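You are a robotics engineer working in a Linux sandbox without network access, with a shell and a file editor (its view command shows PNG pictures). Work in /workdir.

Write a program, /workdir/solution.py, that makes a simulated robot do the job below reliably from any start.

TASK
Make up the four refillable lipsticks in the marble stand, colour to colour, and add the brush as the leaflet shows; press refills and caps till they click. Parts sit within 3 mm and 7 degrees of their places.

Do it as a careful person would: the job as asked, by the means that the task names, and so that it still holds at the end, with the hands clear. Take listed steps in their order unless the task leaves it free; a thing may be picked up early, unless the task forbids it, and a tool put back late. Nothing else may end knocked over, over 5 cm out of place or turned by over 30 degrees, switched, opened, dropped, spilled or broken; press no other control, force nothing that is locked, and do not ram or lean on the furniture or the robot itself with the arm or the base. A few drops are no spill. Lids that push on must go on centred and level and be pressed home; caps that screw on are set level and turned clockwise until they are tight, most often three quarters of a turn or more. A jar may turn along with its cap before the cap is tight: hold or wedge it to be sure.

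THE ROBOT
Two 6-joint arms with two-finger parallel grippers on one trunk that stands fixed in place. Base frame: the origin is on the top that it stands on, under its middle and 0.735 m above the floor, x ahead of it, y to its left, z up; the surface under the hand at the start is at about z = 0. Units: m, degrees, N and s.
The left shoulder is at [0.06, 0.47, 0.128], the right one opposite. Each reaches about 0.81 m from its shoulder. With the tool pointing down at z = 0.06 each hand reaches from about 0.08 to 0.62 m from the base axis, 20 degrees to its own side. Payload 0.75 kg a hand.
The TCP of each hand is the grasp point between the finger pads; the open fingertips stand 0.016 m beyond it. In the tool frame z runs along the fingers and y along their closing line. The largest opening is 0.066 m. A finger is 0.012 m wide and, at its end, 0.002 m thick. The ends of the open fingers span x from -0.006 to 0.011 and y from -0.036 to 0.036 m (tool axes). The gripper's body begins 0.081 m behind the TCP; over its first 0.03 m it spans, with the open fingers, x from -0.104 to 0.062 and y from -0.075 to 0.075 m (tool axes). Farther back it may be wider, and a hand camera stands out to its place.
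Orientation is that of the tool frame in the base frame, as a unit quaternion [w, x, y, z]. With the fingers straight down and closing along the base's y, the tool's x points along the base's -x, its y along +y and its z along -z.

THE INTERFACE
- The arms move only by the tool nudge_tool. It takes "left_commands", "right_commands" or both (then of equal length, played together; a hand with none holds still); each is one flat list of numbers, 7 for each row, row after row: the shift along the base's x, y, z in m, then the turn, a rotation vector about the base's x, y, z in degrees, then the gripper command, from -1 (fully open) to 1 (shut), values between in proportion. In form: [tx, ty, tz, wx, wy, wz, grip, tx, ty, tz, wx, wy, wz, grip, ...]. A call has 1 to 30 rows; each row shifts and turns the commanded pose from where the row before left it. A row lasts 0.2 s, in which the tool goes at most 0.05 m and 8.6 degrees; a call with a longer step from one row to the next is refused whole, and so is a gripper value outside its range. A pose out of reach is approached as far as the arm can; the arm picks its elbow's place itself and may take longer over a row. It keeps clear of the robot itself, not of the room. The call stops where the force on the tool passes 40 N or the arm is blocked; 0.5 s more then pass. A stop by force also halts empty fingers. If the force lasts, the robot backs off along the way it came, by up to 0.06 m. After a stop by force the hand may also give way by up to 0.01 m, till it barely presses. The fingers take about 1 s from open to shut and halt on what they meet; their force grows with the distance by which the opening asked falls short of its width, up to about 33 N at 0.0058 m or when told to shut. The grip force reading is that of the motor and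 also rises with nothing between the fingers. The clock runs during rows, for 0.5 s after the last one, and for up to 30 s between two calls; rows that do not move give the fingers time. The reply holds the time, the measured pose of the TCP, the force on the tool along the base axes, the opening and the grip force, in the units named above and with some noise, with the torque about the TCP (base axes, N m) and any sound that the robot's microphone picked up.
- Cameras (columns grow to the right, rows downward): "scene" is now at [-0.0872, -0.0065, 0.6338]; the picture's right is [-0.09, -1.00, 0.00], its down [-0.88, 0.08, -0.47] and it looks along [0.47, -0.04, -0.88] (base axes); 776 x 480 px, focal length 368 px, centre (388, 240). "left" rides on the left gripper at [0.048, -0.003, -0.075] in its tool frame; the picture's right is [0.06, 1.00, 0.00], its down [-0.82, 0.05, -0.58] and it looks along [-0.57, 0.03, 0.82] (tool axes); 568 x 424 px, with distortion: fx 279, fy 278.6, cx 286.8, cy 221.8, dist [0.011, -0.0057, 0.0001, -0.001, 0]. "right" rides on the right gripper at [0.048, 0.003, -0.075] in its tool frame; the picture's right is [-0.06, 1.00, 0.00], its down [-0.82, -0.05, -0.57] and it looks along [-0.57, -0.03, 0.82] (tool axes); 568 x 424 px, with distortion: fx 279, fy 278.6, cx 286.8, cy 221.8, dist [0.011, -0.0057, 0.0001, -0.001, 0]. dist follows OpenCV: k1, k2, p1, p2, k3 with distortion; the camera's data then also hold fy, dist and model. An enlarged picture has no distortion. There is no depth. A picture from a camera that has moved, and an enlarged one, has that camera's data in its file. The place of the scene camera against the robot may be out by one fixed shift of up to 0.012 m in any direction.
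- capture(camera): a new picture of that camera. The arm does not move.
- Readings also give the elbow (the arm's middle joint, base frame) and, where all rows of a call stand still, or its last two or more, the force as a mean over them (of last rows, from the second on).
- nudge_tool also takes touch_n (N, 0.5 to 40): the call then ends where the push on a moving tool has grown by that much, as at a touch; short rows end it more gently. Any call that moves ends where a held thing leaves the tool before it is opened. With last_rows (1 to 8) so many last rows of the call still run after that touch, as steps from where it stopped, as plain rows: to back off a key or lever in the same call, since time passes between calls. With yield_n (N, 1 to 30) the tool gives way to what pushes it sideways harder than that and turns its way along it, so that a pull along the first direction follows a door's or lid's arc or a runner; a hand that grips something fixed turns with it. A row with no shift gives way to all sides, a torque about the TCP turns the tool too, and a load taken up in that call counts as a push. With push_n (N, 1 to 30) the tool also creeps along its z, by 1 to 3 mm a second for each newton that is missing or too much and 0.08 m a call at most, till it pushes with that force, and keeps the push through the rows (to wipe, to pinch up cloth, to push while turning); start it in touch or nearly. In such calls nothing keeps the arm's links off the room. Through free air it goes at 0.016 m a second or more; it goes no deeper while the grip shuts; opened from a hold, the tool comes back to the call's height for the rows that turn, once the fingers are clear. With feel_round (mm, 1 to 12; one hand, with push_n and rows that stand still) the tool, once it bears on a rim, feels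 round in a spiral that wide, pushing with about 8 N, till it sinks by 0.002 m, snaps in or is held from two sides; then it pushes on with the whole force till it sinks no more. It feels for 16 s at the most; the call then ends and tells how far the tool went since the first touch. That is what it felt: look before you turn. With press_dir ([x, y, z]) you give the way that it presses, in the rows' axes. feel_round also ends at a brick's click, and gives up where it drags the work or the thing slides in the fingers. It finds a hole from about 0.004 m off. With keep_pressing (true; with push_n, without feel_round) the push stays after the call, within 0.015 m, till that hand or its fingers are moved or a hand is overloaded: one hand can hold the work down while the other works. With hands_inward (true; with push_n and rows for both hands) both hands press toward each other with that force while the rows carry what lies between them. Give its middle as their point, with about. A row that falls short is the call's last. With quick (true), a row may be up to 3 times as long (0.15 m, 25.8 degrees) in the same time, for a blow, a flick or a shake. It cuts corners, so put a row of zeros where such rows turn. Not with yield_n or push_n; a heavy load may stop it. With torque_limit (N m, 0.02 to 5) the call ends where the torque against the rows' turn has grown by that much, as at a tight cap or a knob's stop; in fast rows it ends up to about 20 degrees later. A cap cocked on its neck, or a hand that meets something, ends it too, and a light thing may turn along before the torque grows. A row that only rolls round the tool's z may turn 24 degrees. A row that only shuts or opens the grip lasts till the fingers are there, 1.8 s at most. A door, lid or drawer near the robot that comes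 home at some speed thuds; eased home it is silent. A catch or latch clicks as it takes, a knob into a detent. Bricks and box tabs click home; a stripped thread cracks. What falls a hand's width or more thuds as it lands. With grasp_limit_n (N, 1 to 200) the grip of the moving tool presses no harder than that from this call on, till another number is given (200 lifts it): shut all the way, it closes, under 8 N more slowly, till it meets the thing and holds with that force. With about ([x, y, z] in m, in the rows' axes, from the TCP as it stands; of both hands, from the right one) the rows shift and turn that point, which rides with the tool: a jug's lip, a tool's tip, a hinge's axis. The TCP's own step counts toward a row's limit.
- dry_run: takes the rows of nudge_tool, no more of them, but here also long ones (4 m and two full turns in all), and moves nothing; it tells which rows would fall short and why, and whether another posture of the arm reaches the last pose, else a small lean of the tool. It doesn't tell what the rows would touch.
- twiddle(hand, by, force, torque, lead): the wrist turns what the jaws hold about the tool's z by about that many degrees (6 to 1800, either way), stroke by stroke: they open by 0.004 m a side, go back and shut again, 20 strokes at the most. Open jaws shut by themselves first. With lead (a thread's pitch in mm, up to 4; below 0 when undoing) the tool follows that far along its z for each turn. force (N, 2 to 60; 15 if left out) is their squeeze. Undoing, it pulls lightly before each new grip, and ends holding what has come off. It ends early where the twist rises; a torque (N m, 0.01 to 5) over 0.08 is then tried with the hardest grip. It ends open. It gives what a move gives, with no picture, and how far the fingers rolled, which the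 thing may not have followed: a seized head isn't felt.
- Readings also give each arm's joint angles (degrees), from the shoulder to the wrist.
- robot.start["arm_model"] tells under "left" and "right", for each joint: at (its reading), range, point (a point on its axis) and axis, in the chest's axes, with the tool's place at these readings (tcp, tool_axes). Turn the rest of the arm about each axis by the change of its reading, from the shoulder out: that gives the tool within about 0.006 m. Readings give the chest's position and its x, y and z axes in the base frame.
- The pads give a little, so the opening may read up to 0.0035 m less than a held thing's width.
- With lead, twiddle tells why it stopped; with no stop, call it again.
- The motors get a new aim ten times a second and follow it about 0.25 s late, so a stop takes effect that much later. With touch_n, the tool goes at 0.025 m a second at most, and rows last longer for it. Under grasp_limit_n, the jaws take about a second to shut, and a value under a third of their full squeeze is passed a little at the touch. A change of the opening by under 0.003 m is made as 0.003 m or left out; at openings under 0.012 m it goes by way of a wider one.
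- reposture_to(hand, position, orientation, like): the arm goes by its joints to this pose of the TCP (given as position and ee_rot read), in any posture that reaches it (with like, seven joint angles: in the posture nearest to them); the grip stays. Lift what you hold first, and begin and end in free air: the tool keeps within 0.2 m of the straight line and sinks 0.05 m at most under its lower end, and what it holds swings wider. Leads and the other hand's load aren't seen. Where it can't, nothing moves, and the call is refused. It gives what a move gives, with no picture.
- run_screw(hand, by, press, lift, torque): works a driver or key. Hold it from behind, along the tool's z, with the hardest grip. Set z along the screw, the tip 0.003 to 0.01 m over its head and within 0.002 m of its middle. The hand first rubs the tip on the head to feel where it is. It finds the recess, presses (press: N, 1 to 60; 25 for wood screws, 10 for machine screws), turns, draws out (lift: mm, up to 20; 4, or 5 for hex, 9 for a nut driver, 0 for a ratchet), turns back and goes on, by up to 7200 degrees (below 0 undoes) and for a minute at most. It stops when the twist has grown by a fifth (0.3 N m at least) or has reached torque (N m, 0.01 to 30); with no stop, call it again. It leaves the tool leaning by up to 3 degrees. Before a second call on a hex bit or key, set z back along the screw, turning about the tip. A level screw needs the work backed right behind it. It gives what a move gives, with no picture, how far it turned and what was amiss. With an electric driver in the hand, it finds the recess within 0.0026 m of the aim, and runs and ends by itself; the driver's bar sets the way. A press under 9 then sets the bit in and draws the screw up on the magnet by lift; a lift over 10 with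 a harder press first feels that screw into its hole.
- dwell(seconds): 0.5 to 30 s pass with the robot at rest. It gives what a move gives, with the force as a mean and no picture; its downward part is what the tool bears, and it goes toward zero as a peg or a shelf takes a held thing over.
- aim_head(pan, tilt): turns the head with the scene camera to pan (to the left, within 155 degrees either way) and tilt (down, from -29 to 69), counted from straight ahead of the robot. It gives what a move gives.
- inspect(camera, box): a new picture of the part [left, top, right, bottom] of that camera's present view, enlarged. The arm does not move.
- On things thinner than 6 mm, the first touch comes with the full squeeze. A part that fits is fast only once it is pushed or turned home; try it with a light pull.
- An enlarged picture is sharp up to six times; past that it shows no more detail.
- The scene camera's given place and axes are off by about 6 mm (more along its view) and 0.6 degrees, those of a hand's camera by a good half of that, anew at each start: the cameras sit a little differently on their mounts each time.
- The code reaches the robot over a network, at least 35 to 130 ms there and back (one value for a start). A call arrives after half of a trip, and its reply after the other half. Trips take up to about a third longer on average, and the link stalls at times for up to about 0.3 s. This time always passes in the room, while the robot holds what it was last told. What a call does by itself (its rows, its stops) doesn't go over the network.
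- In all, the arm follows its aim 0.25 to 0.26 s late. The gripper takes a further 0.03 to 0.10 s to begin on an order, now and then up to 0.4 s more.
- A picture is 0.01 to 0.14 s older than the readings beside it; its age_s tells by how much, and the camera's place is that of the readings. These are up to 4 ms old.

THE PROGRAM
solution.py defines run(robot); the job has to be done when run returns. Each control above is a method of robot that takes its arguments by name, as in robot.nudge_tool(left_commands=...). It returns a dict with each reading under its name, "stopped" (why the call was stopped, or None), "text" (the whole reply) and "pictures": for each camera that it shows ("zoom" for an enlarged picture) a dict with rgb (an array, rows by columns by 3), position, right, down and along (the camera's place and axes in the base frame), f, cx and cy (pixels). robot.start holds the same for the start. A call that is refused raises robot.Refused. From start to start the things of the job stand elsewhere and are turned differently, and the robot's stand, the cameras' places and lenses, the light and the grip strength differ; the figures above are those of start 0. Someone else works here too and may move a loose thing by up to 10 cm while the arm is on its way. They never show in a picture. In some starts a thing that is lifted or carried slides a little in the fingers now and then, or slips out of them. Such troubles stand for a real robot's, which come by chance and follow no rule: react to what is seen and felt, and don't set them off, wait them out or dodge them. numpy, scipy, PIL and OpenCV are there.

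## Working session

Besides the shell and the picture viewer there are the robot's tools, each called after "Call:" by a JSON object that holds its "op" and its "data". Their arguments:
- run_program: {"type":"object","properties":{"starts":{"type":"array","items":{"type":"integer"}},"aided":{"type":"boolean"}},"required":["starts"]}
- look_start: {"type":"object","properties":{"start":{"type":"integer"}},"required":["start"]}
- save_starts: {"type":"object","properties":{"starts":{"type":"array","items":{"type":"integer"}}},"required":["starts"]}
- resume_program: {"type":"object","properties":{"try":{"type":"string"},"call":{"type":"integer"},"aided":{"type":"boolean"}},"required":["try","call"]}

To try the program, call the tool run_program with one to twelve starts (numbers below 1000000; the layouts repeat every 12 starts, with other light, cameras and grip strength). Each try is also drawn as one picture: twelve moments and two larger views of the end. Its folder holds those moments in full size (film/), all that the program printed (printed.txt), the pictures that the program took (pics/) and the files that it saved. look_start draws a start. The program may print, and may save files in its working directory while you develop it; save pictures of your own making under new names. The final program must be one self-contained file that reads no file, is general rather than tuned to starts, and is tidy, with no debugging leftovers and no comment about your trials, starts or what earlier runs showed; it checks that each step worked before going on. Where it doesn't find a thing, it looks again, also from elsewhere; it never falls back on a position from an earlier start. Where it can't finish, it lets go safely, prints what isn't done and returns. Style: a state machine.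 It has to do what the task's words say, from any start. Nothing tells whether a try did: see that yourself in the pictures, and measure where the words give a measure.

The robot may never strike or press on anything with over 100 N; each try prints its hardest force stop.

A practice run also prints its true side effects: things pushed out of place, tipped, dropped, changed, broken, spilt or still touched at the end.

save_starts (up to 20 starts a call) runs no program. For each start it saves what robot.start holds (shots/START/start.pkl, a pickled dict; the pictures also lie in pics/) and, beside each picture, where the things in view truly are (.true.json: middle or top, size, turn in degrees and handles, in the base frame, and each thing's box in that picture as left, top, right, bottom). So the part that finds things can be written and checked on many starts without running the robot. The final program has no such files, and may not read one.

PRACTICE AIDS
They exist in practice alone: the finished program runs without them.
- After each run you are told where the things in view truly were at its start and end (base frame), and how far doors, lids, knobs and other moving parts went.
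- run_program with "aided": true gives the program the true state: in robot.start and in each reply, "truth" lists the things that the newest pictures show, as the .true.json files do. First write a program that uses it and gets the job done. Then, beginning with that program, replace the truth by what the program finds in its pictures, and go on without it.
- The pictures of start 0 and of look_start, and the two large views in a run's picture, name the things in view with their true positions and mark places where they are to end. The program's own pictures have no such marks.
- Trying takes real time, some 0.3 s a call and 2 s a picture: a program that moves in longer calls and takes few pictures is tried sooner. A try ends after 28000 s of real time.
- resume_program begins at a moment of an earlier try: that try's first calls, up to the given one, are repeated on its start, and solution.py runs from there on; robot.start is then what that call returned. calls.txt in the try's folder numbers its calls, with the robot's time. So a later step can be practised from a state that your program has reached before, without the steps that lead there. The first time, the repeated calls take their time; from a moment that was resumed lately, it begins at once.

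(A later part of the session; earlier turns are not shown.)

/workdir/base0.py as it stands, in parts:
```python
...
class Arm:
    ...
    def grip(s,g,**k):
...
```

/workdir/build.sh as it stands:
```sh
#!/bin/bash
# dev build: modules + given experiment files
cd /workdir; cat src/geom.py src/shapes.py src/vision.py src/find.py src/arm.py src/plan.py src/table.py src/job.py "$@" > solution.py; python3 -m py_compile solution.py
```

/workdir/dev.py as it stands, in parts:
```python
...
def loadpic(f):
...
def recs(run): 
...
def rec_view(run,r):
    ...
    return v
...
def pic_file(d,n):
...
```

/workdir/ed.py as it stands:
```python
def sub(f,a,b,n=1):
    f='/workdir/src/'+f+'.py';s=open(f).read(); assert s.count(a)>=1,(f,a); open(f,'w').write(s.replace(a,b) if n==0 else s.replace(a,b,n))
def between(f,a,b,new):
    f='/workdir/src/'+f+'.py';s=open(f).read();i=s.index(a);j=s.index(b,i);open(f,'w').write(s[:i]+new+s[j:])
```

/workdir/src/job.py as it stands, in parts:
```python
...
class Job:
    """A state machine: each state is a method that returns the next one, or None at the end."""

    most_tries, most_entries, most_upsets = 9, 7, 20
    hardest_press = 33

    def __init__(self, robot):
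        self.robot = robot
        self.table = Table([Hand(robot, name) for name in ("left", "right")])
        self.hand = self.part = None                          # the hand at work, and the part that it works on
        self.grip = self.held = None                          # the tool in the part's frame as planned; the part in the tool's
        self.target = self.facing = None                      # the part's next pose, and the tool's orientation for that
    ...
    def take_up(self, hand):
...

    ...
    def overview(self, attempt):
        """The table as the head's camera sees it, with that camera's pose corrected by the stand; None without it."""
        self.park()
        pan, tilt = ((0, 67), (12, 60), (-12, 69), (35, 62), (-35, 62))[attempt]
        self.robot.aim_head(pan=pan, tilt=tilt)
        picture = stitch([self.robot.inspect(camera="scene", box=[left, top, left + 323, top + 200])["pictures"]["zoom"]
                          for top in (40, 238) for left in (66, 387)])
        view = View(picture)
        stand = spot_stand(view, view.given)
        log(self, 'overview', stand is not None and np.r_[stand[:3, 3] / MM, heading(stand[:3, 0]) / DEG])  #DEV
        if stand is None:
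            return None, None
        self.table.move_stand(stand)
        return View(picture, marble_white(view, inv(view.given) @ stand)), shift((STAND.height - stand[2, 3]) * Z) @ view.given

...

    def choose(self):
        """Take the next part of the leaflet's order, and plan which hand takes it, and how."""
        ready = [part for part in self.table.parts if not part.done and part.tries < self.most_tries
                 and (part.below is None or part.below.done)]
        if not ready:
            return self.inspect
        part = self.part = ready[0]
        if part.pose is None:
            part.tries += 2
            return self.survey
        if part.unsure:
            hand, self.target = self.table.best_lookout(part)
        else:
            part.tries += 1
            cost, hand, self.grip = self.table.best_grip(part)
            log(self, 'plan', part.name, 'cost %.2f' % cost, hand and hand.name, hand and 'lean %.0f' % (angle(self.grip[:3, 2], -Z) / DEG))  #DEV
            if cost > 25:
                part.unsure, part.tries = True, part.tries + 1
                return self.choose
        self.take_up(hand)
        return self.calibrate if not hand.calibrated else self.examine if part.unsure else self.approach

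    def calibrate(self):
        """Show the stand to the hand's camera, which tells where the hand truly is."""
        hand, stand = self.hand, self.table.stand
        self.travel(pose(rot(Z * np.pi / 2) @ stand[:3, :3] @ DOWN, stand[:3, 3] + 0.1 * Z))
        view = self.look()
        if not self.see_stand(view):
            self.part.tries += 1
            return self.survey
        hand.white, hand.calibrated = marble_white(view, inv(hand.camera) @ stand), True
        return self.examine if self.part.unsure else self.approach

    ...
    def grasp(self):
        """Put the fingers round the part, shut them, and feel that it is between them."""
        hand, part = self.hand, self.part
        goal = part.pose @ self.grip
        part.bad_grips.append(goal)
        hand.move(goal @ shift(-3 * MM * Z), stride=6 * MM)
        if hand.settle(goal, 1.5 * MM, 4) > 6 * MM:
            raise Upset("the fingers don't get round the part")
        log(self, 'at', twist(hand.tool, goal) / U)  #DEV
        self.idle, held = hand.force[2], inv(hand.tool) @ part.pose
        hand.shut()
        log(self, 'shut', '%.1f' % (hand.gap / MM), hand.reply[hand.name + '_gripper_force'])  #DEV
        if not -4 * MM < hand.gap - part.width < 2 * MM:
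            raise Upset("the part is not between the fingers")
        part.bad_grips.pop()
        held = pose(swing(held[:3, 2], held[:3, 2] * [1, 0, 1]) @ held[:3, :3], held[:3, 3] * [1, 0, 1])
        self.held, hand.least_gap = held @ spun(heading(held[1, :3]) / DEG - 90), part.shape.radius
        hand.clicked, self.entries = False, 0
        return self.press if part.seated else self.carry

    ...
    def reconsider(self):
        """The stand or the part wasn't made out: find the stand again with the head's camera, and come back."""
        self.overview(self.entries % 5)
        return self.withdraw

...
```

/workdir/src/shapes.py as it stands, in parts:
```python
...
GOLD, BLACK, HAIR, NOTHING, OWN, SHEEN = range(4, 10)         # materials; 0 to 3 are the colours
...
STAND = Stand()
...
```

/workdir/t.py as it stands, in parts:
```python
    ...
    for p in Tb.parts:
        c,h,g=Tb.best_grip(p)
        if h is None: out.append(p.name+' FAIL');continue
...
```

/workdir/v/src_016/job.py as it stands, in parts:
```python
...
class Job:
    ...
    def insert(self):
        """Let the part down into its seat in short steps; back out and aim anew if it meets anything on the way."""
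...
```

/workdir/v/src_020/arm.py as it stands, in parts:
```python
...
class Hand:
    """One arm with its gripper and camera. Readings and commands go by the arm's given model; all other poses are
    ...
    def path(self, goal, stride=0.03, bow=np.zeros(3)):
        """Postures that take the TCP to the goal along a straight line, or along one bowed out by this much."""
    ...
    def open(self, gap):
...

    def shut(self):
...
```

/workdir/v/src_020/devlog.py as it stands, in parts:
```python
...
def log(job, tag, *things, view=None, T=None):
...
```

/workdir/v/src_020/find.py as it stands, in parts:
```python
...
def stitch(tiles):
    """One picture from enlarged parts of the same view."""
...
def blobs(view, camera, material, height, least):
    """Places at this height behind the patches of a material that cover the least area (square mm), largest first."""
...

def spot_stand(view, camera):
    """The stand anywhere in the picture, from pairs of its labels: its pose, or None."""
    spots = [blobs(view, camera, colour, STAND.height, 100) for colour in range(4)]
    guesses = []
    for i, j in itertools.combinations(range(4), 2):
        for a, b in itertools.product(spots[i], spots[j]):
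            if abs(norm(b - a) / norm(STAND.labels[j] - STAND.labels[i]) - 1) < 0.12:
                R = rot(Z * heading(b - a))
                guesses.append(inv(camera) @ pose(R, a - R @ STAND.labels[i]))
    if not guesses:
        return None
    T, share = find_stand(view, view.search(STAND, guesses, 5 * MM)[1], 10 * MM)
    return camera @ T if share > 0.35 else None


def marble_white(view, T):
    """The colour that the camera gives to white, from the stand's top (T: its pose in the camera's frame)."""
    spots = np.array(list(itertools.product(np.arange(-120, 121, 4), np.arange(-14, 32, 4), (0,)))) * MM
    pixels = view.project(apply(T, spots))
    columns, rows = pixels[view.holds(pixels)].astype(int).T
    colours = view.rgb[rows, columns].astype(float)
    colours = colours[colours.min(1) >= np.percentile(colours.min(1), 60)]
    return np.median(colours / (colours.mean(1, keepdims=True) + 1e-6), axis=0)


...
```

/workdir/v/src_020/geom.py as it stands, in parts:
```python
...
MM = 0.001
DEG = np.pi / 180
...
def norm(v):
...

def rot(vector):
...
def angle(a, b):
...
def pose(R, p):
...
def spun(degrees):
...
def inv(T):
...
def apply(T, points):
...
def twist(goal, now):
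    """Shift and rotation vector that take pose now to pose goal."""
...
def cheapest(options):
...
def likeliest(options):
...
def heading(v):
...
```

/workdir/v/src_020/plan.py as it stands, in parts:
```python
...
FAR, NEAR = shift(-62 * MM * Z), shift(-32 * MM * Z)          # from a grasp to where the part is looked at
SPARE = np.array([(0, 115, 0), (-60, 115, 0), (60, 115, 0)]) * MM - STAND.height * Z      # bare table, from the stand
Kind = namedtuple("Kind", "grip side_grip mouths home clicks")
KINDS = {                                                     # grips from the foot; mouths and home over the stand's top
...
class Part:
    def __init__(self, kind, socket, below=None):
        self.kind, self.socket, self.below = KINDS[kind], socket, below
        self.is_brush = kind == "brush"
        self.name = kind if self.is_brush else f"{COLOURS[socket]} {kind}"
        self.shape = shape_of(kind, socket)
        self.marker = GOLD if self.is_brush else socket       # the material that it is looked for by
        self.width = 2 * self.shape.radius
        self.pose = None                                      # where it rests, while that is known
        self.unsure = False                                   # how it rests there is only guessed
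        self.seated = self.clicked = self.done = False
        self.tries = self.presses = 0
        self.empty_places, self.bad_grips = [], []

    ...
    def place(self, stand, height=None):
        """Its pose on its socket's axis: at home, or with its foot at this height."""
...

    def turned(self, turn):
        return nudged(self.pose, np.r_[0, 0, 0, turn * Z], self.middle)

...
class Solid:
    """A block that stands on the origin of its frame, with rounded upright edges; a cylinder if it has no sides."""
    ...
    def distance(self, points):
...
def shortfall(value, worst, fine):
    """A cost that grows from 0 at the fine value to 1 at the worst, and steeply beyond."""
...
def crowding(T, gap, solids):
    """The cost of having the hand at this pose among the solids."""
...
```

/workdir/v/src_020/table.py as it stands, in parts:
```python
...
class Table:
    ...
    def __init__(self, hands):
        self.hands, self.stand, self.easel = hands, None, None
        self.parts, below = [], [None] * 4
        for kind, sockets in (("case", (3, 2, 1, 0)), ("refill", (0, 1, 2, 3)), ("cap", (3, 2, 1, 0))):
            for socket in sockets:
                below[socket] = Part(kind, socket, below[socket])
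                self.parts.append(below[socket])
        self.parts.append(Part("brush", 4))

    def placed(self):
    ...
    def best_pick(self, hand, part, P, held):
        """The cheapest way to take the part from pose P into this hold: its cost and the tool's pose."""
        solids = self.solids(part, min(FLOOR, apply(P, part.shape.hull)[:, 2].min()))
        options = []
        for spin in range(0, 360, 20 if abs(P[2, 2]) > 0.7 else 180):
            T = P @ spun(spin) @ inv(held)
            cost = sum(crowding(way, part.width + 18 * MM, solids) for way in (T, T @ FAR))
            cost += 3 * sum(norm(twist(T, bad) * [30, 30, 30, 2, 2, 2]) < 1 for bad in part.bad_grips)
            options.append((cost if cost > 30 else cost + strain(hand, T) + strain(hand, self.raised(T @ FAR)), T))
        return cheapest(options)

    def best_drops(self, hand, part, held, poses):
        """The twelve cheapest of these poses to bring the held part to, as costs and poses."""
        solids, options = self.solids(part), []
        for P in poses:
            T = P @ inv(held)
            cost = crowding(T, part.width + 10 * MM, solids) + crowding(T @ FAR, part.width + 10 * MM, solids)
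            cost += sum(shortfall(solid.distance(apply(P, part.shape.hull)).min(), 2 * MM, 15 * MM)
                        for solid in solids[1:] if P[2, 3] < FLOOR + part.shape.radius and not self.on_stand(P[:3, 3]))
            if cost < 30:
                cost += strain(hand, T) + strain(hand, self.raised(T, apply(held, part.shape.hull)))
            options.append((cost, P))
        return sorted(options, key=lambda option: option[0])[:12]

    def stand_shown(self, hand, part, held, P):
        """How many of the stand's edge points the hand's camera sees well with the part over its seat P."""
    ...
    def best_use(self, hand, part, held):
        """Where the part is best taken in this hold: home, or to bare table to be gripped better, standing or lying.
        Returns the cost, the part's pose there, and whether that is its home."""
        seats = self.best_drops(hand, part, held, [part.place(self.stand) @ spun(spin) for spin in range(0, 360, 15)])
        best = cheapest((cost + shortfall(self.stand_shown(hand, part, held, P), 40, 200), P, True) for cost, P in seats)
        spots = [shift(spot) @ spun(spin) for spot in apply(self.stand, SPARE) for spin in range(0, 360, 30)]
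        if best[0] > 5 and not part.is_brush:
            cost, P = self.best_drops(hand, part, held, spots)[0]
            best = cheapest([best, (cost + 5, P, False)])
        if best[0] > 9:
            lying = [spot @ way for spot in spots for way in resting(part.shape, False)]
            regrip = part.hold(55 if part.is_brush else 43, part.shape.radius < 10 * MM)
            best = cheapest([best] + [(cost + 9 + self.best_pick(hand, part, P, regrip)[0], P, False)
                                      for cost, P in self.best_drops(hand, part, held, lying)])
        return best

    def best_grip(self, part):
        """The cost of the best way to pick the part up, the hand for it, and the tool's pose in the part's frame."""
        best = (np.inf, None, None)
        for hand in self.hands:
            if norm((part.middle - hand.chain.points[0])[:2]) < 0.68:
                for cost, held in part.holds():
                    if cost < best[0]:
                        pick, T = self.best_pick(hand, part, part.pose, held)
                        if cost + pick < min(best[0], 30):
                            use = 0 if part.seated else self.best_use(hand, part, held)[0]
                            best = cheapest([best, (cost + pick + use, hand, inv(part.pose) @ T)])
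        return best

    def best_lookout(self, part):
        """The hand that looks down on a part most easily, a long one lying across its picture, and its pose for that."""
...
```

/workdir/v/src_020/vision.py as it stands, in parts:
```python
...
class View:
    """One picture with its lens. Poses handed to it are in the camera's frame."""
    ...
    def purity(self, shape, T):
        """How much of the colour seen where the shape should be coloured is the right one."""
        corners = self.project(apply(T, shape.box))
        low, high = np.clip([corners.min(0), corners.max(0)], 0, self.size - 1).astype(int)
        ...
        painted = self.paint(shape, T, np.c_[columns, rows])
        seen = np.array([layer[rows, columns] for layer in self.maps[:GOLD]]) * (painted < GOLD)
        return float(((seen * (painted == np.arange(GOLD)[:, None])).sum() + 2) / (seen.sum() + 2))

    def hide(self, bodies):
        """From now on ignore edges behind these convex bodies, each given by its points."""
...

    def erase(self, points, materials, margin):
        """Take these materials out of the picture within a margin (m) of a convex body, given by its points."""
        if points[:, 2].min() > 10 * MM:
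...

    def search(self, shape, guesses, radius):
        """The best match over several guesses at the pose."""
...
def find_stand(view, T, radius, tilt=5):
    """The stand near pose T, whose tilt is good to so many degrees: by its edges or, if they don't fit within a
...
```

View /workdir/v/m.png

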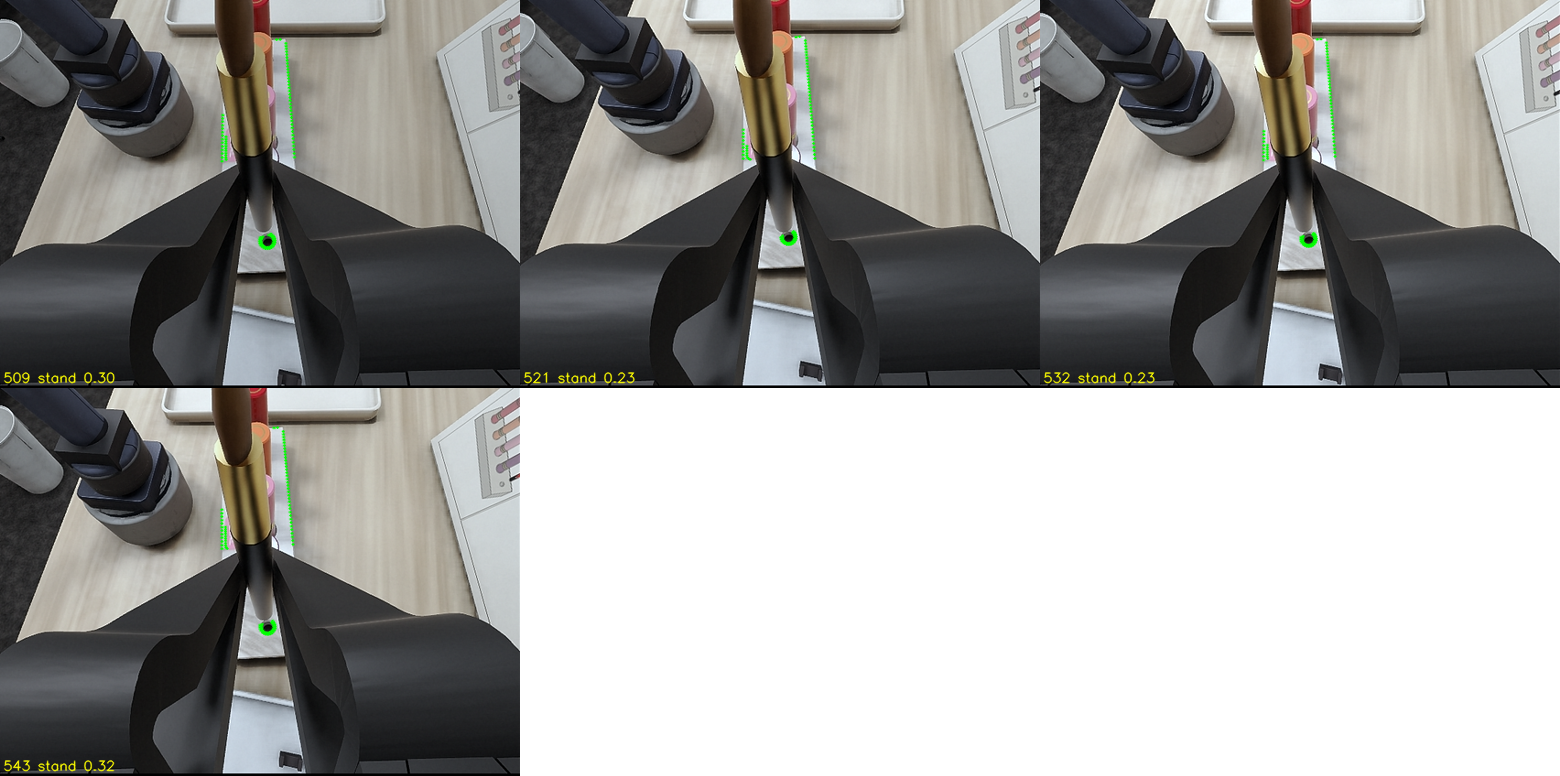

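```bash
cd /workdir; export OMP_NUM_THREADS=1; python3 - <<'E'
from ed import *
sub('vision','''for layer in self.maps[:GOLD]]) * (painted < GOLD)
''','''for layer in self.maps[:GOLD]]) * (painted < GOLD) * (self.hidden[rows, columns] == 0)
''')
between('find','def spot_stand','def marble_white','''def spot_stand(view, camera, known):
    """The stand near a known pose, or else anywhere in the picture, from pairs of its labels: its pose, or None."""
    T, share = (None, 0) if known is None else find_stand(view, inv(camera) @ known, 25 * MM)
    if share < 0.6:
        spots = [blobs(view, camera, colour, STAND.height, 100) for colour in range(4)]
        guesses = []
        for i, j in itertools.combinations(range(4), 2):
            for a, b in itertools.product(spots[i], spots[j]):
                if abs(norm(b - a) / norm(STAND.labels[j] - STAND.labels[i]) - 1) < 0.12:
                    R = rot(Z * heading(b - a))
                    guesses.append(inv(camera) @ pose(R, a - R @ STAND.labels[i]))
        if guesses:
            other, its_share = find_stand(view, view.search(STAND, guesses, 5 * MM)[1], 10 * MM)
            share, T = likeliest([(share, T), (its_share, other)])
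    return camera @ T if share > 0.35 else None


''')
sub('job','spot_stand(view, view.given)','spot_stand(view, view.given, self.table.stand)')
sub('plan','self.empty_places, self.bad_grips = [], []','self.empty_places, self.bad_poses = [], []           # where it wasn\'t found; tool poses that came to nothing')
sub('plan','''        self.seated = self.clicked = self.done = False
''','''        self.in_the_way = False                               # it has to go before another part can be gripped
        self.seated = self.clicked = self.done = False
''')
sub('plan','''    def turned(self, turn):''','''    def mistrust(self, T):
        """The cost of a tool pose for being like those that came to nothing."""
        return 3 * sum(norm(twist(T, bad) * [30, 30, 30, 2, 2, 2]) < 1 for bad in self.bad_poses)

    def turned(self, turn):''')
sub('job','bad_grips','bad_poses',0)
sub('table','''            cost = sum(crowding(way, part.width + 18 * MM, solids) for way in (T, T @ FAR))
            cost += 3 * sum(norm(twist(T, bad) * [30, 30, 30, 2, 2, 2]) < 1 for bad in part.bad_grips)
            options.append((cost if cost > 30 else''','''            cost = part.mistrust(T) + sum(crowding(way, part.width + 18 * MM, solids) for way in (T, T @ FAR))
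            options.append((cost if cost > HOPELESS else''')
sub('table','''            cost = crowding(T, part.width + 10 * MM, solids) + crowding(T @ FAR, part.width + 10 * MM, solids)
''','''            cost = part.mistrust(T) + sum(crowding(way, part.width + 10 * MM, solids) for way in (T, T @ FAR))
''')
sub('table','if cost < 30:','if cost < HOPELESS:')
sub('table','min(best[0], 30)','min(best[0], HOPELESS)')
sub('plan','Kind = namedtuple','TIGHT, HOPELESS = 12, 60                                      # costs of a plan\nKind = namedtuple')
sub('table','''        self.hands, self.stand, self.easel = hands, None, None
''','''        self.hands, self.stand, self.easel = hands, None, None
        self.due = []                                         # the parts of the leaflet's present step that are left
''')
sub('table','''    def erase(self''','''    def neighbour(self, part):
        """The nearest loose part that leaves the fingers little room beside this one, or None."""
        loose = [(Solid(other.pose, other.shape.length, other.shape.radius).distance(part.hull).min(), other)
                 for other in self.placed() if other is not part and not other.seated and other.tries < MOST_TRIES - 3]
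        return cheapest([(40 * MM, None)] + loose)[1]

    def erase(self''')
sub('table','''        seats = self.best_drops(hand, part, held, [part.place(self.stand) @ spun(spin) for spin in range(0, 360, 15)])
        best = cheapest((cost + shortfall(self.stand_shown(hand, part, held, P), 40, 200), P, True) for cost, P in seats)
''','''        seats = [part.place(self.stand) @ spun(spin) for spin in range(0, 360, 15) if part in self.due]
        best = cheapest([(np.inf, None, False)] + [(cost + shortfall(self.stand_shown(hand, part, held, P), 40, 200), P, True)
                                                   for cost, P in self.best_drops(hand, part, held, seats)])
''')
sub('plan','TIGHT, HOPELESS','MOST_TRIES = 12                                               # for one part\nTIGHT, HOPELESS')
sub('job','most_tries, most_entries, most_upsets = 9, 7, 20','most_entries, most_upsets = 7, 20')
between('job','    def choose(self):','    def calibrate(self):','''    def choose(self):
        """Take the next part of the leaflet's order, or a loose one that is in its way, and plan how to pick it up."""
        table = self.table
        left = [part for part in table.parts if not part.done and part.tries < MOST_TRIES]
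        ready = [part for part in left if part.below is None or part.below.done]
        if not ready:
            return self.inspect
        table.due = [part for part in ready if part.kind is ready[0].kind]
        part = self.part = next((part for part in left if part.in_the_way), ready[0])
        if part.pose is None:
            part.tries, part.in_the_way = part.tries + 2, False
            return self.survey
        if part.unsure:
            hand, self.target = table.best_lookout(part)
        else:
            part.tries, part.in_the_way = part.tries + 1, False
            cost, hand, self.grip = table.best_grip(part)
            log(self, 'plan', part.name, 'cost %.2f' % cost, hand and hand.name, hand and 'lean %.0f' % (angle(self.grip[:3, 2], -Z) / DEG))  #DEV
            neighbour = table.neighbour(part)
            if cost > TIGHT and neighbour and part.tries < MOST_TRIES - 5:
                neighbour.in_the_way = True
                return self.choose
            if cost > HOPELESS:
                part.unsure, part.tries = True, part.tries + 1
                return self.choose
        self.take_up(hand)
        return self.calibrate if not hand.calibrated else self.examine if part.unsure else self.approach

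''')
sub('job','''        self.overview(self.entries % 5)
''','''        self.part.bad_poses.append(self.target @ inv(self.held))
        self.overview(self.entries % 5)
''')
E
cat > src/x_drop.py <<'E'

# practice only: let parts go in mid air, to exercise the recovery
_Job_init = Job.__init__
def _init(self, robot):
    _Job_init(self, robot)
    global JOB; JOB = self
    rng = np.random.default_rng(int(abs(robot.start['left_force'][0] * 1e3 + robot.start['right_position'][0] * 1e5 + robot.start['pictures']['scene']['rgb'].sum())) % 100000)
    P = self.table.parts
    self.doomed = {P[k].name: int(rng.integers(2, 42)) for k in (rng.integers(0, 4), rng.integers(4, 8), rng.integers(8, 12), 12) if k < 12 or rng.random() < 0.6}
    log(self, 'doomed', self.doomed)
Job.__init__ = _init
_play2 = Hand.play
def play2(self, steps, rests=2):
    j = JOB
    if j.held is not None and j.part.name in j.doomed and len(steps) and not self.clicked:
        k = j.doomed[j.part.name]
        if k < len(steps):
            del j.doomed[j.part.name]
            least = self.least_gap
            if k: _play2(self, steps[:k], 0)
            log(j, 'DROP', j.part.name, apply(self.tool, j.held[:3, 3]) / MM)
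            self.open(j.part.width + 3 * MM); self.least_gap = least
            self.shut()
            return
        j.doomed[j.part.name] -= len(steps)
    _play2(self, steps, rests)
Hand.play = play2
E
./build.sh src/devlog.py src/x_drop.py
cat > ov.py <<'E'
from dev import *
# head overviews at the end of runs: with the known stand
for run,n in (('020_start15',480),('020_start21',516),('020_start21',527),('020_start21',538),('020_start14',559),('020_start23',553)):
    d='runs/'+run; calls=[l.split() for l in open(d+'/calls.txt')]
    ns=[int(c[0]) for c in calls if c[-1]=='inspect' and int(c[0])<=n][-4:]
    v=View(stitch([loadpic(pic_file(d,k)) for k in ns]))
    known=[r for r in recs(run) if r['n']<=n][-1]['stand']
    T,share=find_stand(v,inv(v.given)@known,25*MM)
    s=spot_stand(v,v.given,known)
    print(run,n,'%.2f'%share,s is not None and twist(s,known)/U)
E
python3 ov.py; python3 - <<'E'
import sys; sys.path.insert(0,'/workdir')
from dev import *
for r in recs('020_start21'):
    if r['tag']=='stand' and r['n']>505 and r['n']<556:
        v=rec_view('020_start21',r); print(r['n'],'%.2f'%find_stand(v,r['T'],40*MM,0.7)[1])
E
```

```text
020_start15 480 0.46 [-0.09  0.06  7.23 -0.61  1.18 -0.05]
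020_start21 516 0.63 [-0.11  0.03 -1.97 -0.1   0.88 -0.04]
020_start21 527 0.64 [-0.46  2.33 -1.34 -0.04  0.71 -0.06]
020_start21 538 0.63 [ 0.56 -1.52 -2.18 -0.08  0.93 -0.04]
020_start14 559 0.54 [-0.22  1.06 -6.46  0.37  0.84 -0.12]
020_start23 553 0.50 [-0.19  0.13 -0.59 -0.67  1.12 -0.08]
509 0.86
521 0.89
532 0.88
543 0.88
555 0.81
```

```bash
cd /workdir; export OMP_NUM_THREADS=1; python3 - <<'E'
from ed import *
sub('job','''        view = View(picture)
''','''        view = View(picture)
        view.hide(apply(inv(view.given), part.hull) for part in self.table.parts if part.seated)
''')
E
./build.sh src/devlog.py src/x_drop.py; python3 t.py 3 | cut -c1-400
```

```text
3 43s cas3 l l0 c5.0 SPARE | cas2 l l0 c5.0 SPARE | cas1 l l0 c5.0 SPARE | cas0 l l0 c5.0 SPARE | ref0 r l0 c5.0 SPARE | ref1 r l0 c5.0 SPARE | ref2 r l0 c5.0 SPARE | ref3 r l0 c5.0 SPARE | cap3 l l0 c5.0 SPARE | cap2 l l0 c5.0 SPARE | cap1 l l0 c5.0 SPARE | cap0 l l0 c5.0 SPARE | bru4 r l90 c13.9 SPARE [ 55.  -6. 139.  -0.  48. -27.] [ 65.  27.  93.  -0.  60. -55.] c2 10.9
```

```bash
cd /workdir; export OMP_NUM_THREADS=1; sed -i 's/        c,h,g=Tb.best_grip(p)/        Tb.due=[p];c,h,g=Tb.best_grip(p)/' t.py; python3 t.py 3 | cut -c1-400
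```

```text
3 18s cas3 l l-7 c0.5 | cas2 l l0 c0.3 | cas1 l l0 c0.3 | cas0 l l0 c0.3 | ref0 r l-14 c0.7 | ref1 r l0 c0.1 | ref2 r l0 c0.0 | ref3 r l0 c0.0 | cap3 l l-7 c0.3 | cap2 l l0 c0.1 | cap1 l l0 c0.1 | cap0 l l0 c0.1 | bru4 r l55 c2.5 [  35.  -15.  160.   69.   26. -108.] [  98.    1.  145. -100.   40.  -43.] c2 0.1
```

Call:
{"op": "run_program", "data": {"starts": [24,25,26,27,28,29,30,31], "aided": true}}

```text
start 24: the program ran to its end; ended at 916 s after 648 calls; force stops 0; side effects: none; picture: runs/021_start24/film.png
truly, at the start (base frame, m): marble stand middle [0.15, -0.011, 0.013], turned -98.0 degrees; lipstick case middle [0.058, 0.287, 0.019], turned -88.0 degrees; lipstick case middle [0.123, 0.197, 0.019], turned -88.0 degrees; lipstick case middle [0.059, 0.202, 0.019], turned -88.0 degrees; lipstick case middle [0.118, 0.285, 0.019], turned -88.0 degrees; short lip brush middle [0.226, -0.281, 0.017], turned -10.0 degrees; lipstick refill middle [0.154, -0.234, 0.032], turned -100.0 degrees; refill case cap middle [0.241, 0.203, 0.028], turned -88.0 degrees; lipstick refill middle [0.07, -0.219, 0.032], turned -50.0 degrees; refill case cap middle [0.18, 0.293, 0.028], turned -88.0 degrees; lipstick refill middle [0.156, -0.305, 0.032], turned 0.0 degrees; refill case cap middle [0.242, 0.289, 0.028], turned -88.0 degrees; lipstick refill middle [0.073, -0.29, 0.032], turned 50.0 degrees; refill case cap middle [0.181, 0.207, 0.028], turned -88.0 degrees; refill leaflet middle [0.523, 0.021, 0.133], turned -94.0 degrees; case tray middle [0.149, 0.246, 0.008], turned -88.0 degrees
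truly, at the end (base frame, m): marble stand middle [0.151, -0.014, 0.013], turned -98.0 degrees; lipstick case middle [0.17, 0.08, 0.029], turned -104.0 degrees; lipstick case middle [0.163, 0.031, 0.029], turned -110.0 degrees; lipstick case middle [0.156, -0.018, 0.029], turned -95.0 degrees; lipstick case middle [0.15, -0.069, 0.029], turned -54.0 degrees; short lip brush middle [0.143, -0.115, 0.069], turned -124.0 degrees; refill case cap middle [0.17, 0.08, 0.068], turned -139.0 degrees; refill case cap middle [0.163, 0.031, 0.068], turned -91.0 degrees; refill case cap middle [0.156, -0.018, 0.068], turned -101.0 degrees; refill case cap middle [0.15, -0.069, 0.068], turned -88.0 degrees; refill tray middle [0.137, -0.268, 0.009], turned -100.0 degrees; case tray middle [0.149, 0.246, 0.008], turned -88.0 degrees
align: the part has left the fingers
carry: the part has left the fingers
All four lipsticks are made up and the brush is in place.
real 1010 s

start 25: the program ran to its end; ended at 1069 s after 788 calls; force stops 0; side effects: none; picture: runs/021_start25/film.png
truly, at the start (base frame, m): marble stand middle [0.143, -0.025, 0.013], turned -112.0 degrees; lipstick case middle [0.064, 0.285, 0.019], turned -87.0 degrees; lipstick case middle [0.13, 0.195, 0.019], turned -87.0 degrees; lipstick case middle [0.066, 0.2, 0.019], turned -87.0 degrees; lipstick case middle [0.124, 0.283, 0.019], turned -87.0 degrees; short lip brush middle [0.245, -0.285, 0.017], turned -4.0 degrees; lipstick refill middle [0.169, -0.246, 0.032], turned -94.0 degrees; refill case cap middle [0.248, 0.202, 0.028], turned -87.0 degrees; lipstick refill middle [0.084, -0.24, 0.032], turned -44.0 degrees; refill case cap middle [0.186, 0.291, 0.028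], turned -87.0 degrees; lipstick refill middle [0.179, -0.317, 0.032], turned 6.0 degrees; refill case cap middle [0.248, 0.288, 0.028], turned -87.0 degrees; lipstick refill middle [0.094, -0.311, 0.032], turned 56.0 degrees; refill case cap middle [0.188, 0.205, 0.028], turned -87.0 degrees; refill leaflet middle [0.493, -0.083, 0.133], turned -85.0 degrees; refill tray middle [0.157, -0.28, 0.009], turned -94.0 degrees
truly, at the end (base frame, m): marble stand middle [0.143, -0.025, 0.013], turned -112.0 degrees; lipstick case middle [0.184, 0.062, 0.029], turned -114.0 degrees; lipstick case middle [0.166, 0.016, 0.029], turned -65.0 degrees; lipstick case middle [0.147, -0.03, 0.029], turned -53.0 degrees; lipstick case middle [0.128, -0.077, 0.029], turned -52.0 degrees; short lip brush middle [0.203, -0.467, 0.005], turned 44.0 degrees; refill case cap middle [0.184, 0.062, 0.068], turned -145.0 degrees; refill case cap middle [0.166, 0.016, 0.068], turned -110.0 degrees; refill case cap middle [0.147, -0.03, 0.068], turned -117.0 degrees; refill case cap middle [0.128, -0.077, 0.068], turned -94.0 degrees; refill tray middle [0.158, -0.28, 0.009], turned -94.0 degrees; case tray middle [0.156, 0.244, 0.008], turned -87.0 degrees; refill leaflet middle [0.493, -0.083, 0.133], turned -85.0 degrees
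align: the part has left the fingers
align: the part has left the fingers
align: the part has left the fingers
survey: stopped in row 1 (right hand): the held thing left the tool; the commanded pose is now the measured one
grasp: the fingers don't get round the part
grasp: the fingers don't get round the part
grasp: the fingers don't get round the part
Not done: brush
real 1190 s

start 26: the program ran to its end; ended at 1007 s after 636 calls; force stops 0; side effects: none; picture: runs/021_start26/film.png
truly, at the start (base frame, m): marble stand middle [0.158, -0.024, 0.013], turned -105.0 degrees; lipstick case middle [0.022, 0.267, 0.019], turned -90.0 degrees; lipstick case middle [0.084, 0.174, 0.019], turned -90.0 degrees; lipstick case middle [0.02, 0.182, 0.019], turned -90.0 degrees; lipstick case middle [0.082, 0.262, 0.019], turned -90.0 degrees; short lip brush middle [0.168, -0.276, 0.017], turned 0.0 degrees; lipstick refill middle [0.089, -0.243, 0.032], turned -90.0 degrees; refill case cap middle [0.202, 0.176, 0.028], turned -90.0 degrees; lipstick refill middle [0.004, -0.243, 0.032], turned -40.0 degrees; refill case cap middle [0.144, 0.268, 0.028], turned -90.0 degrees; lipstick refill middle [0.104, -0.313, 0.032], turned 10.0 degrees; refill case cap middle [0.206, 0.261, 0.028], turned -90.0 degrees; lipstick refill middle [0.019, -0.313, 0.032], turned 60.0 degrees; refill case cap middle [0.142, 0.182, 0.028], turned -90.0 degrees; refill leaflet middle [0.395, -0.034, 0.133], turned -86.0 degrees; refill tray middle [0.079, -0.278, 0.009], turned -90.0 degrees
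truly, at the end (base frame, m): marble stand middle [0.158, -0.024, 0.013], turned -105.0 degrees; lipstick case middle [0.188, 0.067, 0.029], turned -89.0 degrees; lipstick case middle [0.175, 0.019, 0.029], turned -105.0 degrees; lipstick case middle [0.162, -0.03, 0.029], turned -108.0 degrees; lipstick case middle [0.113, 0.258, 0.019], turned -79.0 degrees; short lip brush middle [0.138, -0.122, 0.069], turned -72.0 degrees; refill case cap middle [0.188, 0.067, 0.068], turned -129.0 degrees; refill case cap middle [0.175, 0.019, 0.068], turned -147.0 degrees; refill case cap middle [0.162, -0.03, 0.069], turned -71.0 degrees; lipstick refill middle [0.02, -0.313, 0.032], turned 60.0 degrees; refill case cap middle [0.142, 0.182, 0.028], turned -90.0 degrees; refill tray middle [0.08, -0.278, 0.009], turned -90.0 degrees; case tray middle [0.112, 0.222, 0.008], turned -90.0 degrees; refill leaflet middle [0.395, -0.034, 0.133], turned -86.0 degrees
carry: the part has left the fingers
aim: the part has left the fingers
carry: the part has left the fingers
Not done: plum case, plum refill, plum cap, petal cap
real 1120 s

start 27: the program ran to its end; ended at 1295 s after 850 calls; force stops 0; side effects: none; picture: runs/021_start27/film.png
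truly, at the start (base frame, m): marble stand middle [0.131, -0.011, 0.013], turned -87.0 degrees; lipstick case middle [0.022, 0.31, 0.019], turned -95.0 degrees; lipstick case middle [0.075, 0.211, 0.019], turned -95.0 degrees; lipstick case middle [0.012, 0.225, 0.019], turned -95.0 degrees; lipstick case middle [0.081, 0.299, 0.019], turned -95.0 degrees; short lip brush middle [0.2, -0.271, 0.017], turned -8.0 degrees; lipstick refill middle [0.127, -0.227, 0.032], turned -98.0 degrees; refill case cap middle [0.192, 0.202, 0.028], turned -95.0 degrees; lipstick refill middle [0.042, -0.215, 0.032], turned -48.0 degrees; refill case cap middle [0.144, 0.299, 0.028], turned -95.0 degrees; lipstick refill middle [0.132, -0.298, 0.032], turned 2.0 degrees; refill case cap middle [0.205, 0.287, 0.028], turned -95.0 degrees; lipstick refill middle [0.048, -0.286, 0.032], turned 52.0 degrees; refill case cap middle [0.133, 0.214, 0.028], turned -95.0 degrees; refill leaflet middle [0.467, -0.127, 0.133], turned -94.0 degrees; case tray middle [0.107, 0.257, 0.008], turned -95.0 degrees
truly, at the end (base frame, m): marble stand middle [0.131, -0.011, 0.013], turned -87.0 degrees; lipstick case middle [0.132, 0.085, 0.029], turned -107.0 degrees; lipstick case middle [0.134, 0.035, 0.029], turned -53.0 degrees; lipstick case middle [0.137, -0.014, 0.029], turned 92.0 degrees; lipstick case middle [0.139, -0.065, 0.029], turned -78.0 degrees; short lip brush middle [0.14, -0.112, 0.069], turned -57.0 degrees; refill case cap middle [0.132, 0.085, 0.068], turned -121.0 degrees; refill case cap middle [0.134, 0.035, 0.068], turned -84.0 degrees; refill case cap middle [0.137, -0.014, 0.068], turned -87.0 degrees; refill case cap middle [0.139, -0.065, 0.068], turned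 -158.0 degrees; refill tray middle [0.125, -0.256, 0.009], turned -97.0 degrees; case tray middle [0.107, 0.257, 0.008], turned -95.0 degrees; refill leaflet middle [0.467, -0.127, 0.133], turned -94.0 degrees
align: the part has left the fingers
carry: the part has left the fingers
carry: the part has left the fingers
grasp: the part is not between the fingers
grasp: the part is not between the fingers
grasp: the part is not between the fingers
All four lipsticks are made up and the brush is in place.
real 1414 s

start 28: the program ran to its end; ended at 801 s after 540 calls; force stops 0; side effects: none; picture: runs/021_start28/film.png
truly, at the start (base frame, m): marble stand middle [0.103, -0.028, 0.013], turned -89.0 degrees; lipstick case middle [0.032, 0.262, 0.019], turned -86.0 degrees; lipstick case middle [0.1, 0.173, 0.019], turned -86.0 degrees; lipstick case middle [0.036, 0.177, 0.019], turned -86.0 degrees; lipstick case middle [0.092, 0.261, 0.019], turned -86.0 degrees; short lip brush middle [0.193, -0.279, 0.017], turned -4.0 degrees; lipstick refill middle [0.117, -0.24, 0.032], turned -94.0 degrees; refill case cap middle [0.218, 0.184, 0.028], turned -86.0 degrees; lipstick refill middle [0.032, -0.234, 0.032], turned -44.0 degrees; refill case cap middle [0.153, 0.271, 0.028], turned -86.0 degrees; lipstick refill middle [0.127, -0.311, 0.032], turned 6.0 degrees; refill case cap middle [0.216, 0.27, 0.028], turned -86.0 degrees; lipstick refill middle [0.042, -0.304, 0.032], turned 56.0 degrees; refill case cap middle [0.157, 0.185, 0.028], turned -86.0 degrees; refill leaflet middle [0.436, 0.028, 0.133], turned -99.0 degrees; case tray middle [0.125, 0.223, 0.008], turned -86.0 degrees
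truly, at the end (base frame, m): marble stand middle [0.103, -0.028, 0.013], turned -89.0 degrees; lipstick case middle [0.107, 0.069, 0.029], turned 1.0 degrees; lipstick case middle [0.108, 0.019, 0.029], turned -43.0 degrees; lipstick case middle [0.11, -0.032, 0.029], turned -119.0 degrees; lipstick case middle [0.11, -0.082, 0.029], turned -73.0 degrees; short lip brush middle [0.111, -0.128, 0.069], turned -149.0 degrees; refill case cap middle [0.107, 0.069, 0.068], turned -117.0 degrees; refill case cap middle [0.108, 0.019, 0.068], turned -61.0 degrees; refill case cap middle [0.11, -0.032, 0.068], turned -76.0 degrees; refill case cap middle [0.11, -0.082, 0.068], turned -148.0 degrees; refill tray middle [0.105, -0.274, 0.009], turned -94.0 degrees; case tray middle [0.125, 0.223, 0.008], turned -86.0 degrees; refill leaflet middle [0.436, 0.028, 0.133], turned -99.0 degrees
carry: the part has left the fingers
All four lipsticks are made up and the brush is in place.
real 897 s

start 29: the program ran to its end; ended at 1113 s after 651 calls; force stops 3, the hardest at 53 N; side effects: none; picture: runs/021_start29/film.png
truly, at the start (base frame, m): marble stand middle [0.163, -0.031, 0.013], turned -76.0 degrees; lipstick case middle [0.086, 0.264, 0.019], turned -91.0 degrees; lipstick case middle [0.147, 0.17, 0.019], turned -91.0 degrees; lipstick case middle [0.083, 0.179, 0.019], turned -91.0 degrees; lipstick case middle [0.146, 0.258, 0.019], turned -91.0 degrees; short lip brush middle [0.23, -0.276, 0.017], turned 0.0 degrees; lipstick refill middle [0.151, -0.242, 0.032], turned -90.0 degrees; refill case cap middle [0.265, 0.171, 0.028], turned -91.0 degrees; lipstick refill middle [0.066, -0.242, 0.032], turned -40.0 degrees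; refill case cap middle [0.208, 0.264, 0.028], turned -91.0 degrees; lipstick refill middle [0.166, -0.312, 0.032], turned 10.0 degrees; refill case cap middle [0.27, 0.257, 0.028], turned -91.0 degrees; lipstick refill middle [0.081, -0.312, 0.032], turned 60.0 degrees; refill case cap middle [0.205, 0.178, 0.028], turned -91.0 degrees; refill leaflet middle [0.455, 0.007, 0.133], turned -89.0 degrees; case tray middle [0.175, 0.218, 0.008], turned -91.0 degrees
truly, at the end (base frame, m): marble stand middle [0.163, -0.031, 0.013], turned -76.0 degrees; lipstick case middle [0.145, 0.063, 0.029], turned -97.0 degrees; lipstick case middle [0.157, 0.015, 0.029], turned -106.0 degrees; lipstick case middle [0.17, -0.033, 0.029], turned -71.0 degrees; lipstick case middle [0.182, -0.081, 0.029], turned -76.0 degrees; short lip brush middle [0.193, -0.127, 0.069], turned -93.0 degrees; refill case cap middle [0.145, 0.063, 0.068], turned -123.0 degrees; refill case cap middle [0.157, 0.015, 0.068], turned -58.0 degrees; lipstick refill middle [0.134, -0.124, 0.008], turned -149.0 degrees; refill case cap middle [0.27, 0.257, 0.028], turned -91.0 degrees; refill case cap middle [0.182, -0.081, 0.068], turned -143.0 degrees; refill tray middle [0.141, -0.278, 0.009], turned -90.0 degrees; case tray middle [0.175, 0.218, 0.008], turned -91.0 degrees
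carry: the part has left the fingers
grasp: the fingers don't get round the part
grasp: the fingers don't get round the part
grasp: the fingers don't get round the part
grasp: stopped in row 7 (right hand): the force on the tool passed its limit at 44 N (the readings are from after the stop); the commanded pose is now the measured one
grasp: the fingers don't get round the part
grasp: the fingers don't get round the part
grasp: the fingers don't get round the part
grasp: stopped in row 6 (right hand): the force on the tool passed its limit at 48 N (the readings are from after the stop); the commanded pose is now the measured one
grasp: the fingers don't get round the part
grasp: the fingers don't get round the part
grasp: stopped in row 6 (right hand): the force on the tool passed its limit at 53 N (the readings are from after the stop); the commanded pose is now the measured one
carry: the part has left the fingers
align: the part has left the fingers
Not done: petal refill, petal cap
real 1170 s

start 30: the program ran to its end; ended at 900 s after 609 calls; force stops 0; side effects: none; picture: runs/021_start30/film.png
truly, at the start (base frame, m): marble stand middle [0.161, -0.024, 0.013], turned -102.0 degrees; lipstick case middle [0.029, 0.27, 0.019], turned -90.0 degrees; lipstick case middle [0.091, 0.177, 0.019], turned -90.0 degrees; lipstick case middle [0.027, 0.185, 0.019], turned -90.0 degrees; lipstick case middle [0.089, 0.265, 0.019], turned -90.0 degrees; short lip brush middle [0.215, -0.281, 0.017], turned -3.0 degrees; lipstick refill middle [0.138, -0.242, 0.032], turned -93.0 degrees; refill case cap middle [0.209, 0.18, 0.028], turned -90.0 degrees; lipstick refill middle [0.054, -0.237, 0.032], turned -43.0 degrees; refill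 case cap middle [0.151, 0.271, 0.028], turned -90.0 degrees; lipstick refill middle [0.149, -0.313, 0.032], turned 7.0 degrees; refill case cap middle [0.213, 0.266, 0.028], turned -90.0 degrees; lipstick refill middle [0.065, -0.308, 0.032], turned 57.0 degrees; refill case cap middle [0.149, 0.185, 0.028], turned -90.0 degrees; refill leaflet middle [0.429, 0.018, 0.133], turned -104.0 degrees; refill tray middle [0.126, -0.277, 0.009], turned -93.0 degrees
truly, at the end (base frame, m): marble stand middle [0.161, -0.024, 0.013], turned -102.0 degrees; lipstick case middle [0.188, 0.069, 0.029], turned -121.0 degrees; lipstick case middle [0.177, 0.02, 0.029], turned -72.0 degrees; lipstick case middle [0.166, -0.029, 0.029], turned -87.0 degrees; lipstick case middle [0.156, -0.078, 0.029], turned -127.0 degrees; short lip brush middle [0.146, -0.123, 0.069], turned -147.0 degrees; refill case cap middle [0.188, 0.069, 0.068], turned -133.0 degrees; refill case cap middle [0.177, 0.02, 0.068], turned -87.0 degrees; refill case cap middle [0.166, -0.029, 0.068], turned -98.0 degrees; refill case cap middle [0.156, -0.078, 0.068], turned -50.0 degrees; refill tray middle [0.128, -0.277, 0.009], turned -94.0 degrees; case tray middle [0.119, 0.225, 0.008], turned -90.0 degrees; refill leaflet middle [0.429, 0.018, 0.133], turned -104.0 degrees
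align: the part has left the fingers
carry: the part has left the fingers
All four lipsticks are made up and the brush is in place.
real 1017 s

start 31: the program ran to its end; ended at 1294 s after 743 calls; force stops 7, the hardest at 56 N; side effects: none; picture: runs/021_start31/film.png
truly, at the start (base frame, m): marble stand middle [0.15, -0.023, 0.013], turned -117.0 degrees; lipstick case middle [0.087, 0.287, 0.019], turned -92.0 degrees; lipstick case middle [0.146, 0.192, 0.019], turned -92.0 degrees; lipstick case middle [0.082, 0.202, 0.019], turned -92.0 degrees; lipstick case middle [0.147, 0.28, 0.019], turned -92.0 degrees; short lip brush middle [0.239, -0.274, 0.017], turned -3.0 degrees; lipstick refill middle [0.162, -0.236, 0.032], turned -93.0 degrees; refill case cap middle [0.264, 0.19, 0.028], turned -92.0 degrees; lipstick refill middle [0.077, -0.232, 0.032], turned -43.0 degrees; refill case cap middle [0.209, 0.284, 0.028], turned -92.0 degrees; lipstick refill middle [0.173, -0.307, 0.032], turned 7.0 degrees; refill case cap middle [0.271, 0.276, 0.028], turned -92.0 degrees; lipstick refill middle [0.088, -0.303, 0.032], turned 57.0 degrees; refill case cap middle [0.204, 0.198, 0.028], turned -92.0 degrees; refill leaflet middle [0.456, 0.022, 0.133], turned -87.0 degrees; refill tray middle [0.15, -0.27, 0.009], turned -93.0 degrees
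truly, at the end (base frame, m): marble stand middle [0.15, -0.022, 0.013], turned -117.0 degrees; lipstick case middle [0.22, -0.061, 0.012], turned 160.0 degrees; lipstick case middle [0.176, 0.017, 0.029], turned -73.0 degrees; lipstick case middle [0.154, -0.028, 0.029], turned -88.0 degrees; lipstick case middle [0.131, -0.073, 0.029], turned -57.0 degrees; short lip brush middle [0.11, -0.114, 0.069], turned -143.0 degrees; lipstick refill middle [0.161, -0.236, 0.032], turned -93.0 degrees; refill case cap middle [0.264, 0.19, 0.028], turned -92.0 degrees; refill case cap middle [0.176, 0.017, 0.068], turned -108.0 degrees; refill case cap middle [0.154, -0.028, 0.068], turned -116.0 degrees; refill case cap middle [0.131, -0.073, 0.068], turned -143.0 degrees; refill tray middle [0.15, -0.271, 0.009], turned -93.0 degrees; case tray middle [0.175, 0.239, 0.008], turned -92.0 degrees
carry: the part has left the fingers
set_down: stopped in row 7 (right hand): the force on the tool passed its limit at 54 N (the readings are from after the stop); the commanded pose is now the measured one
set_down: stopped in row 6 (right hand): the force on the tool passed its limit at 54 N (the readings are from after the stop); the commanded pose is now the measured one
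set_down: stopped in row 6 (right hand): the force on the tool passed its limit at 47 N (the readings are from after the stop); the commanded pose is now the measured one
set_down: stopped in row 6 (right hand): the force on the tool passed its limit at 52 N (the readings are from after the stop); the commanded pose is now the measured one
set_down: stopped in row 6 (right hand): the force on the tool passed its limit at 51 N (the readings are from after the stop); the commanded pose is now the measured one
set_down: stopped in row 6 (right hand): the force on the tool passed its limit at 56 N (the readings are from after the stop); the commanded pose is now the measured one
set_down: stopped in row 6 (right hand): the force on the tool passed its limit at 49 N (the readings are from after the stop); the commanded pose is now the measured one
carry: the part has left the fingers
Not done: ruby case, ruby refill, ruby cap
real 1366 s
```

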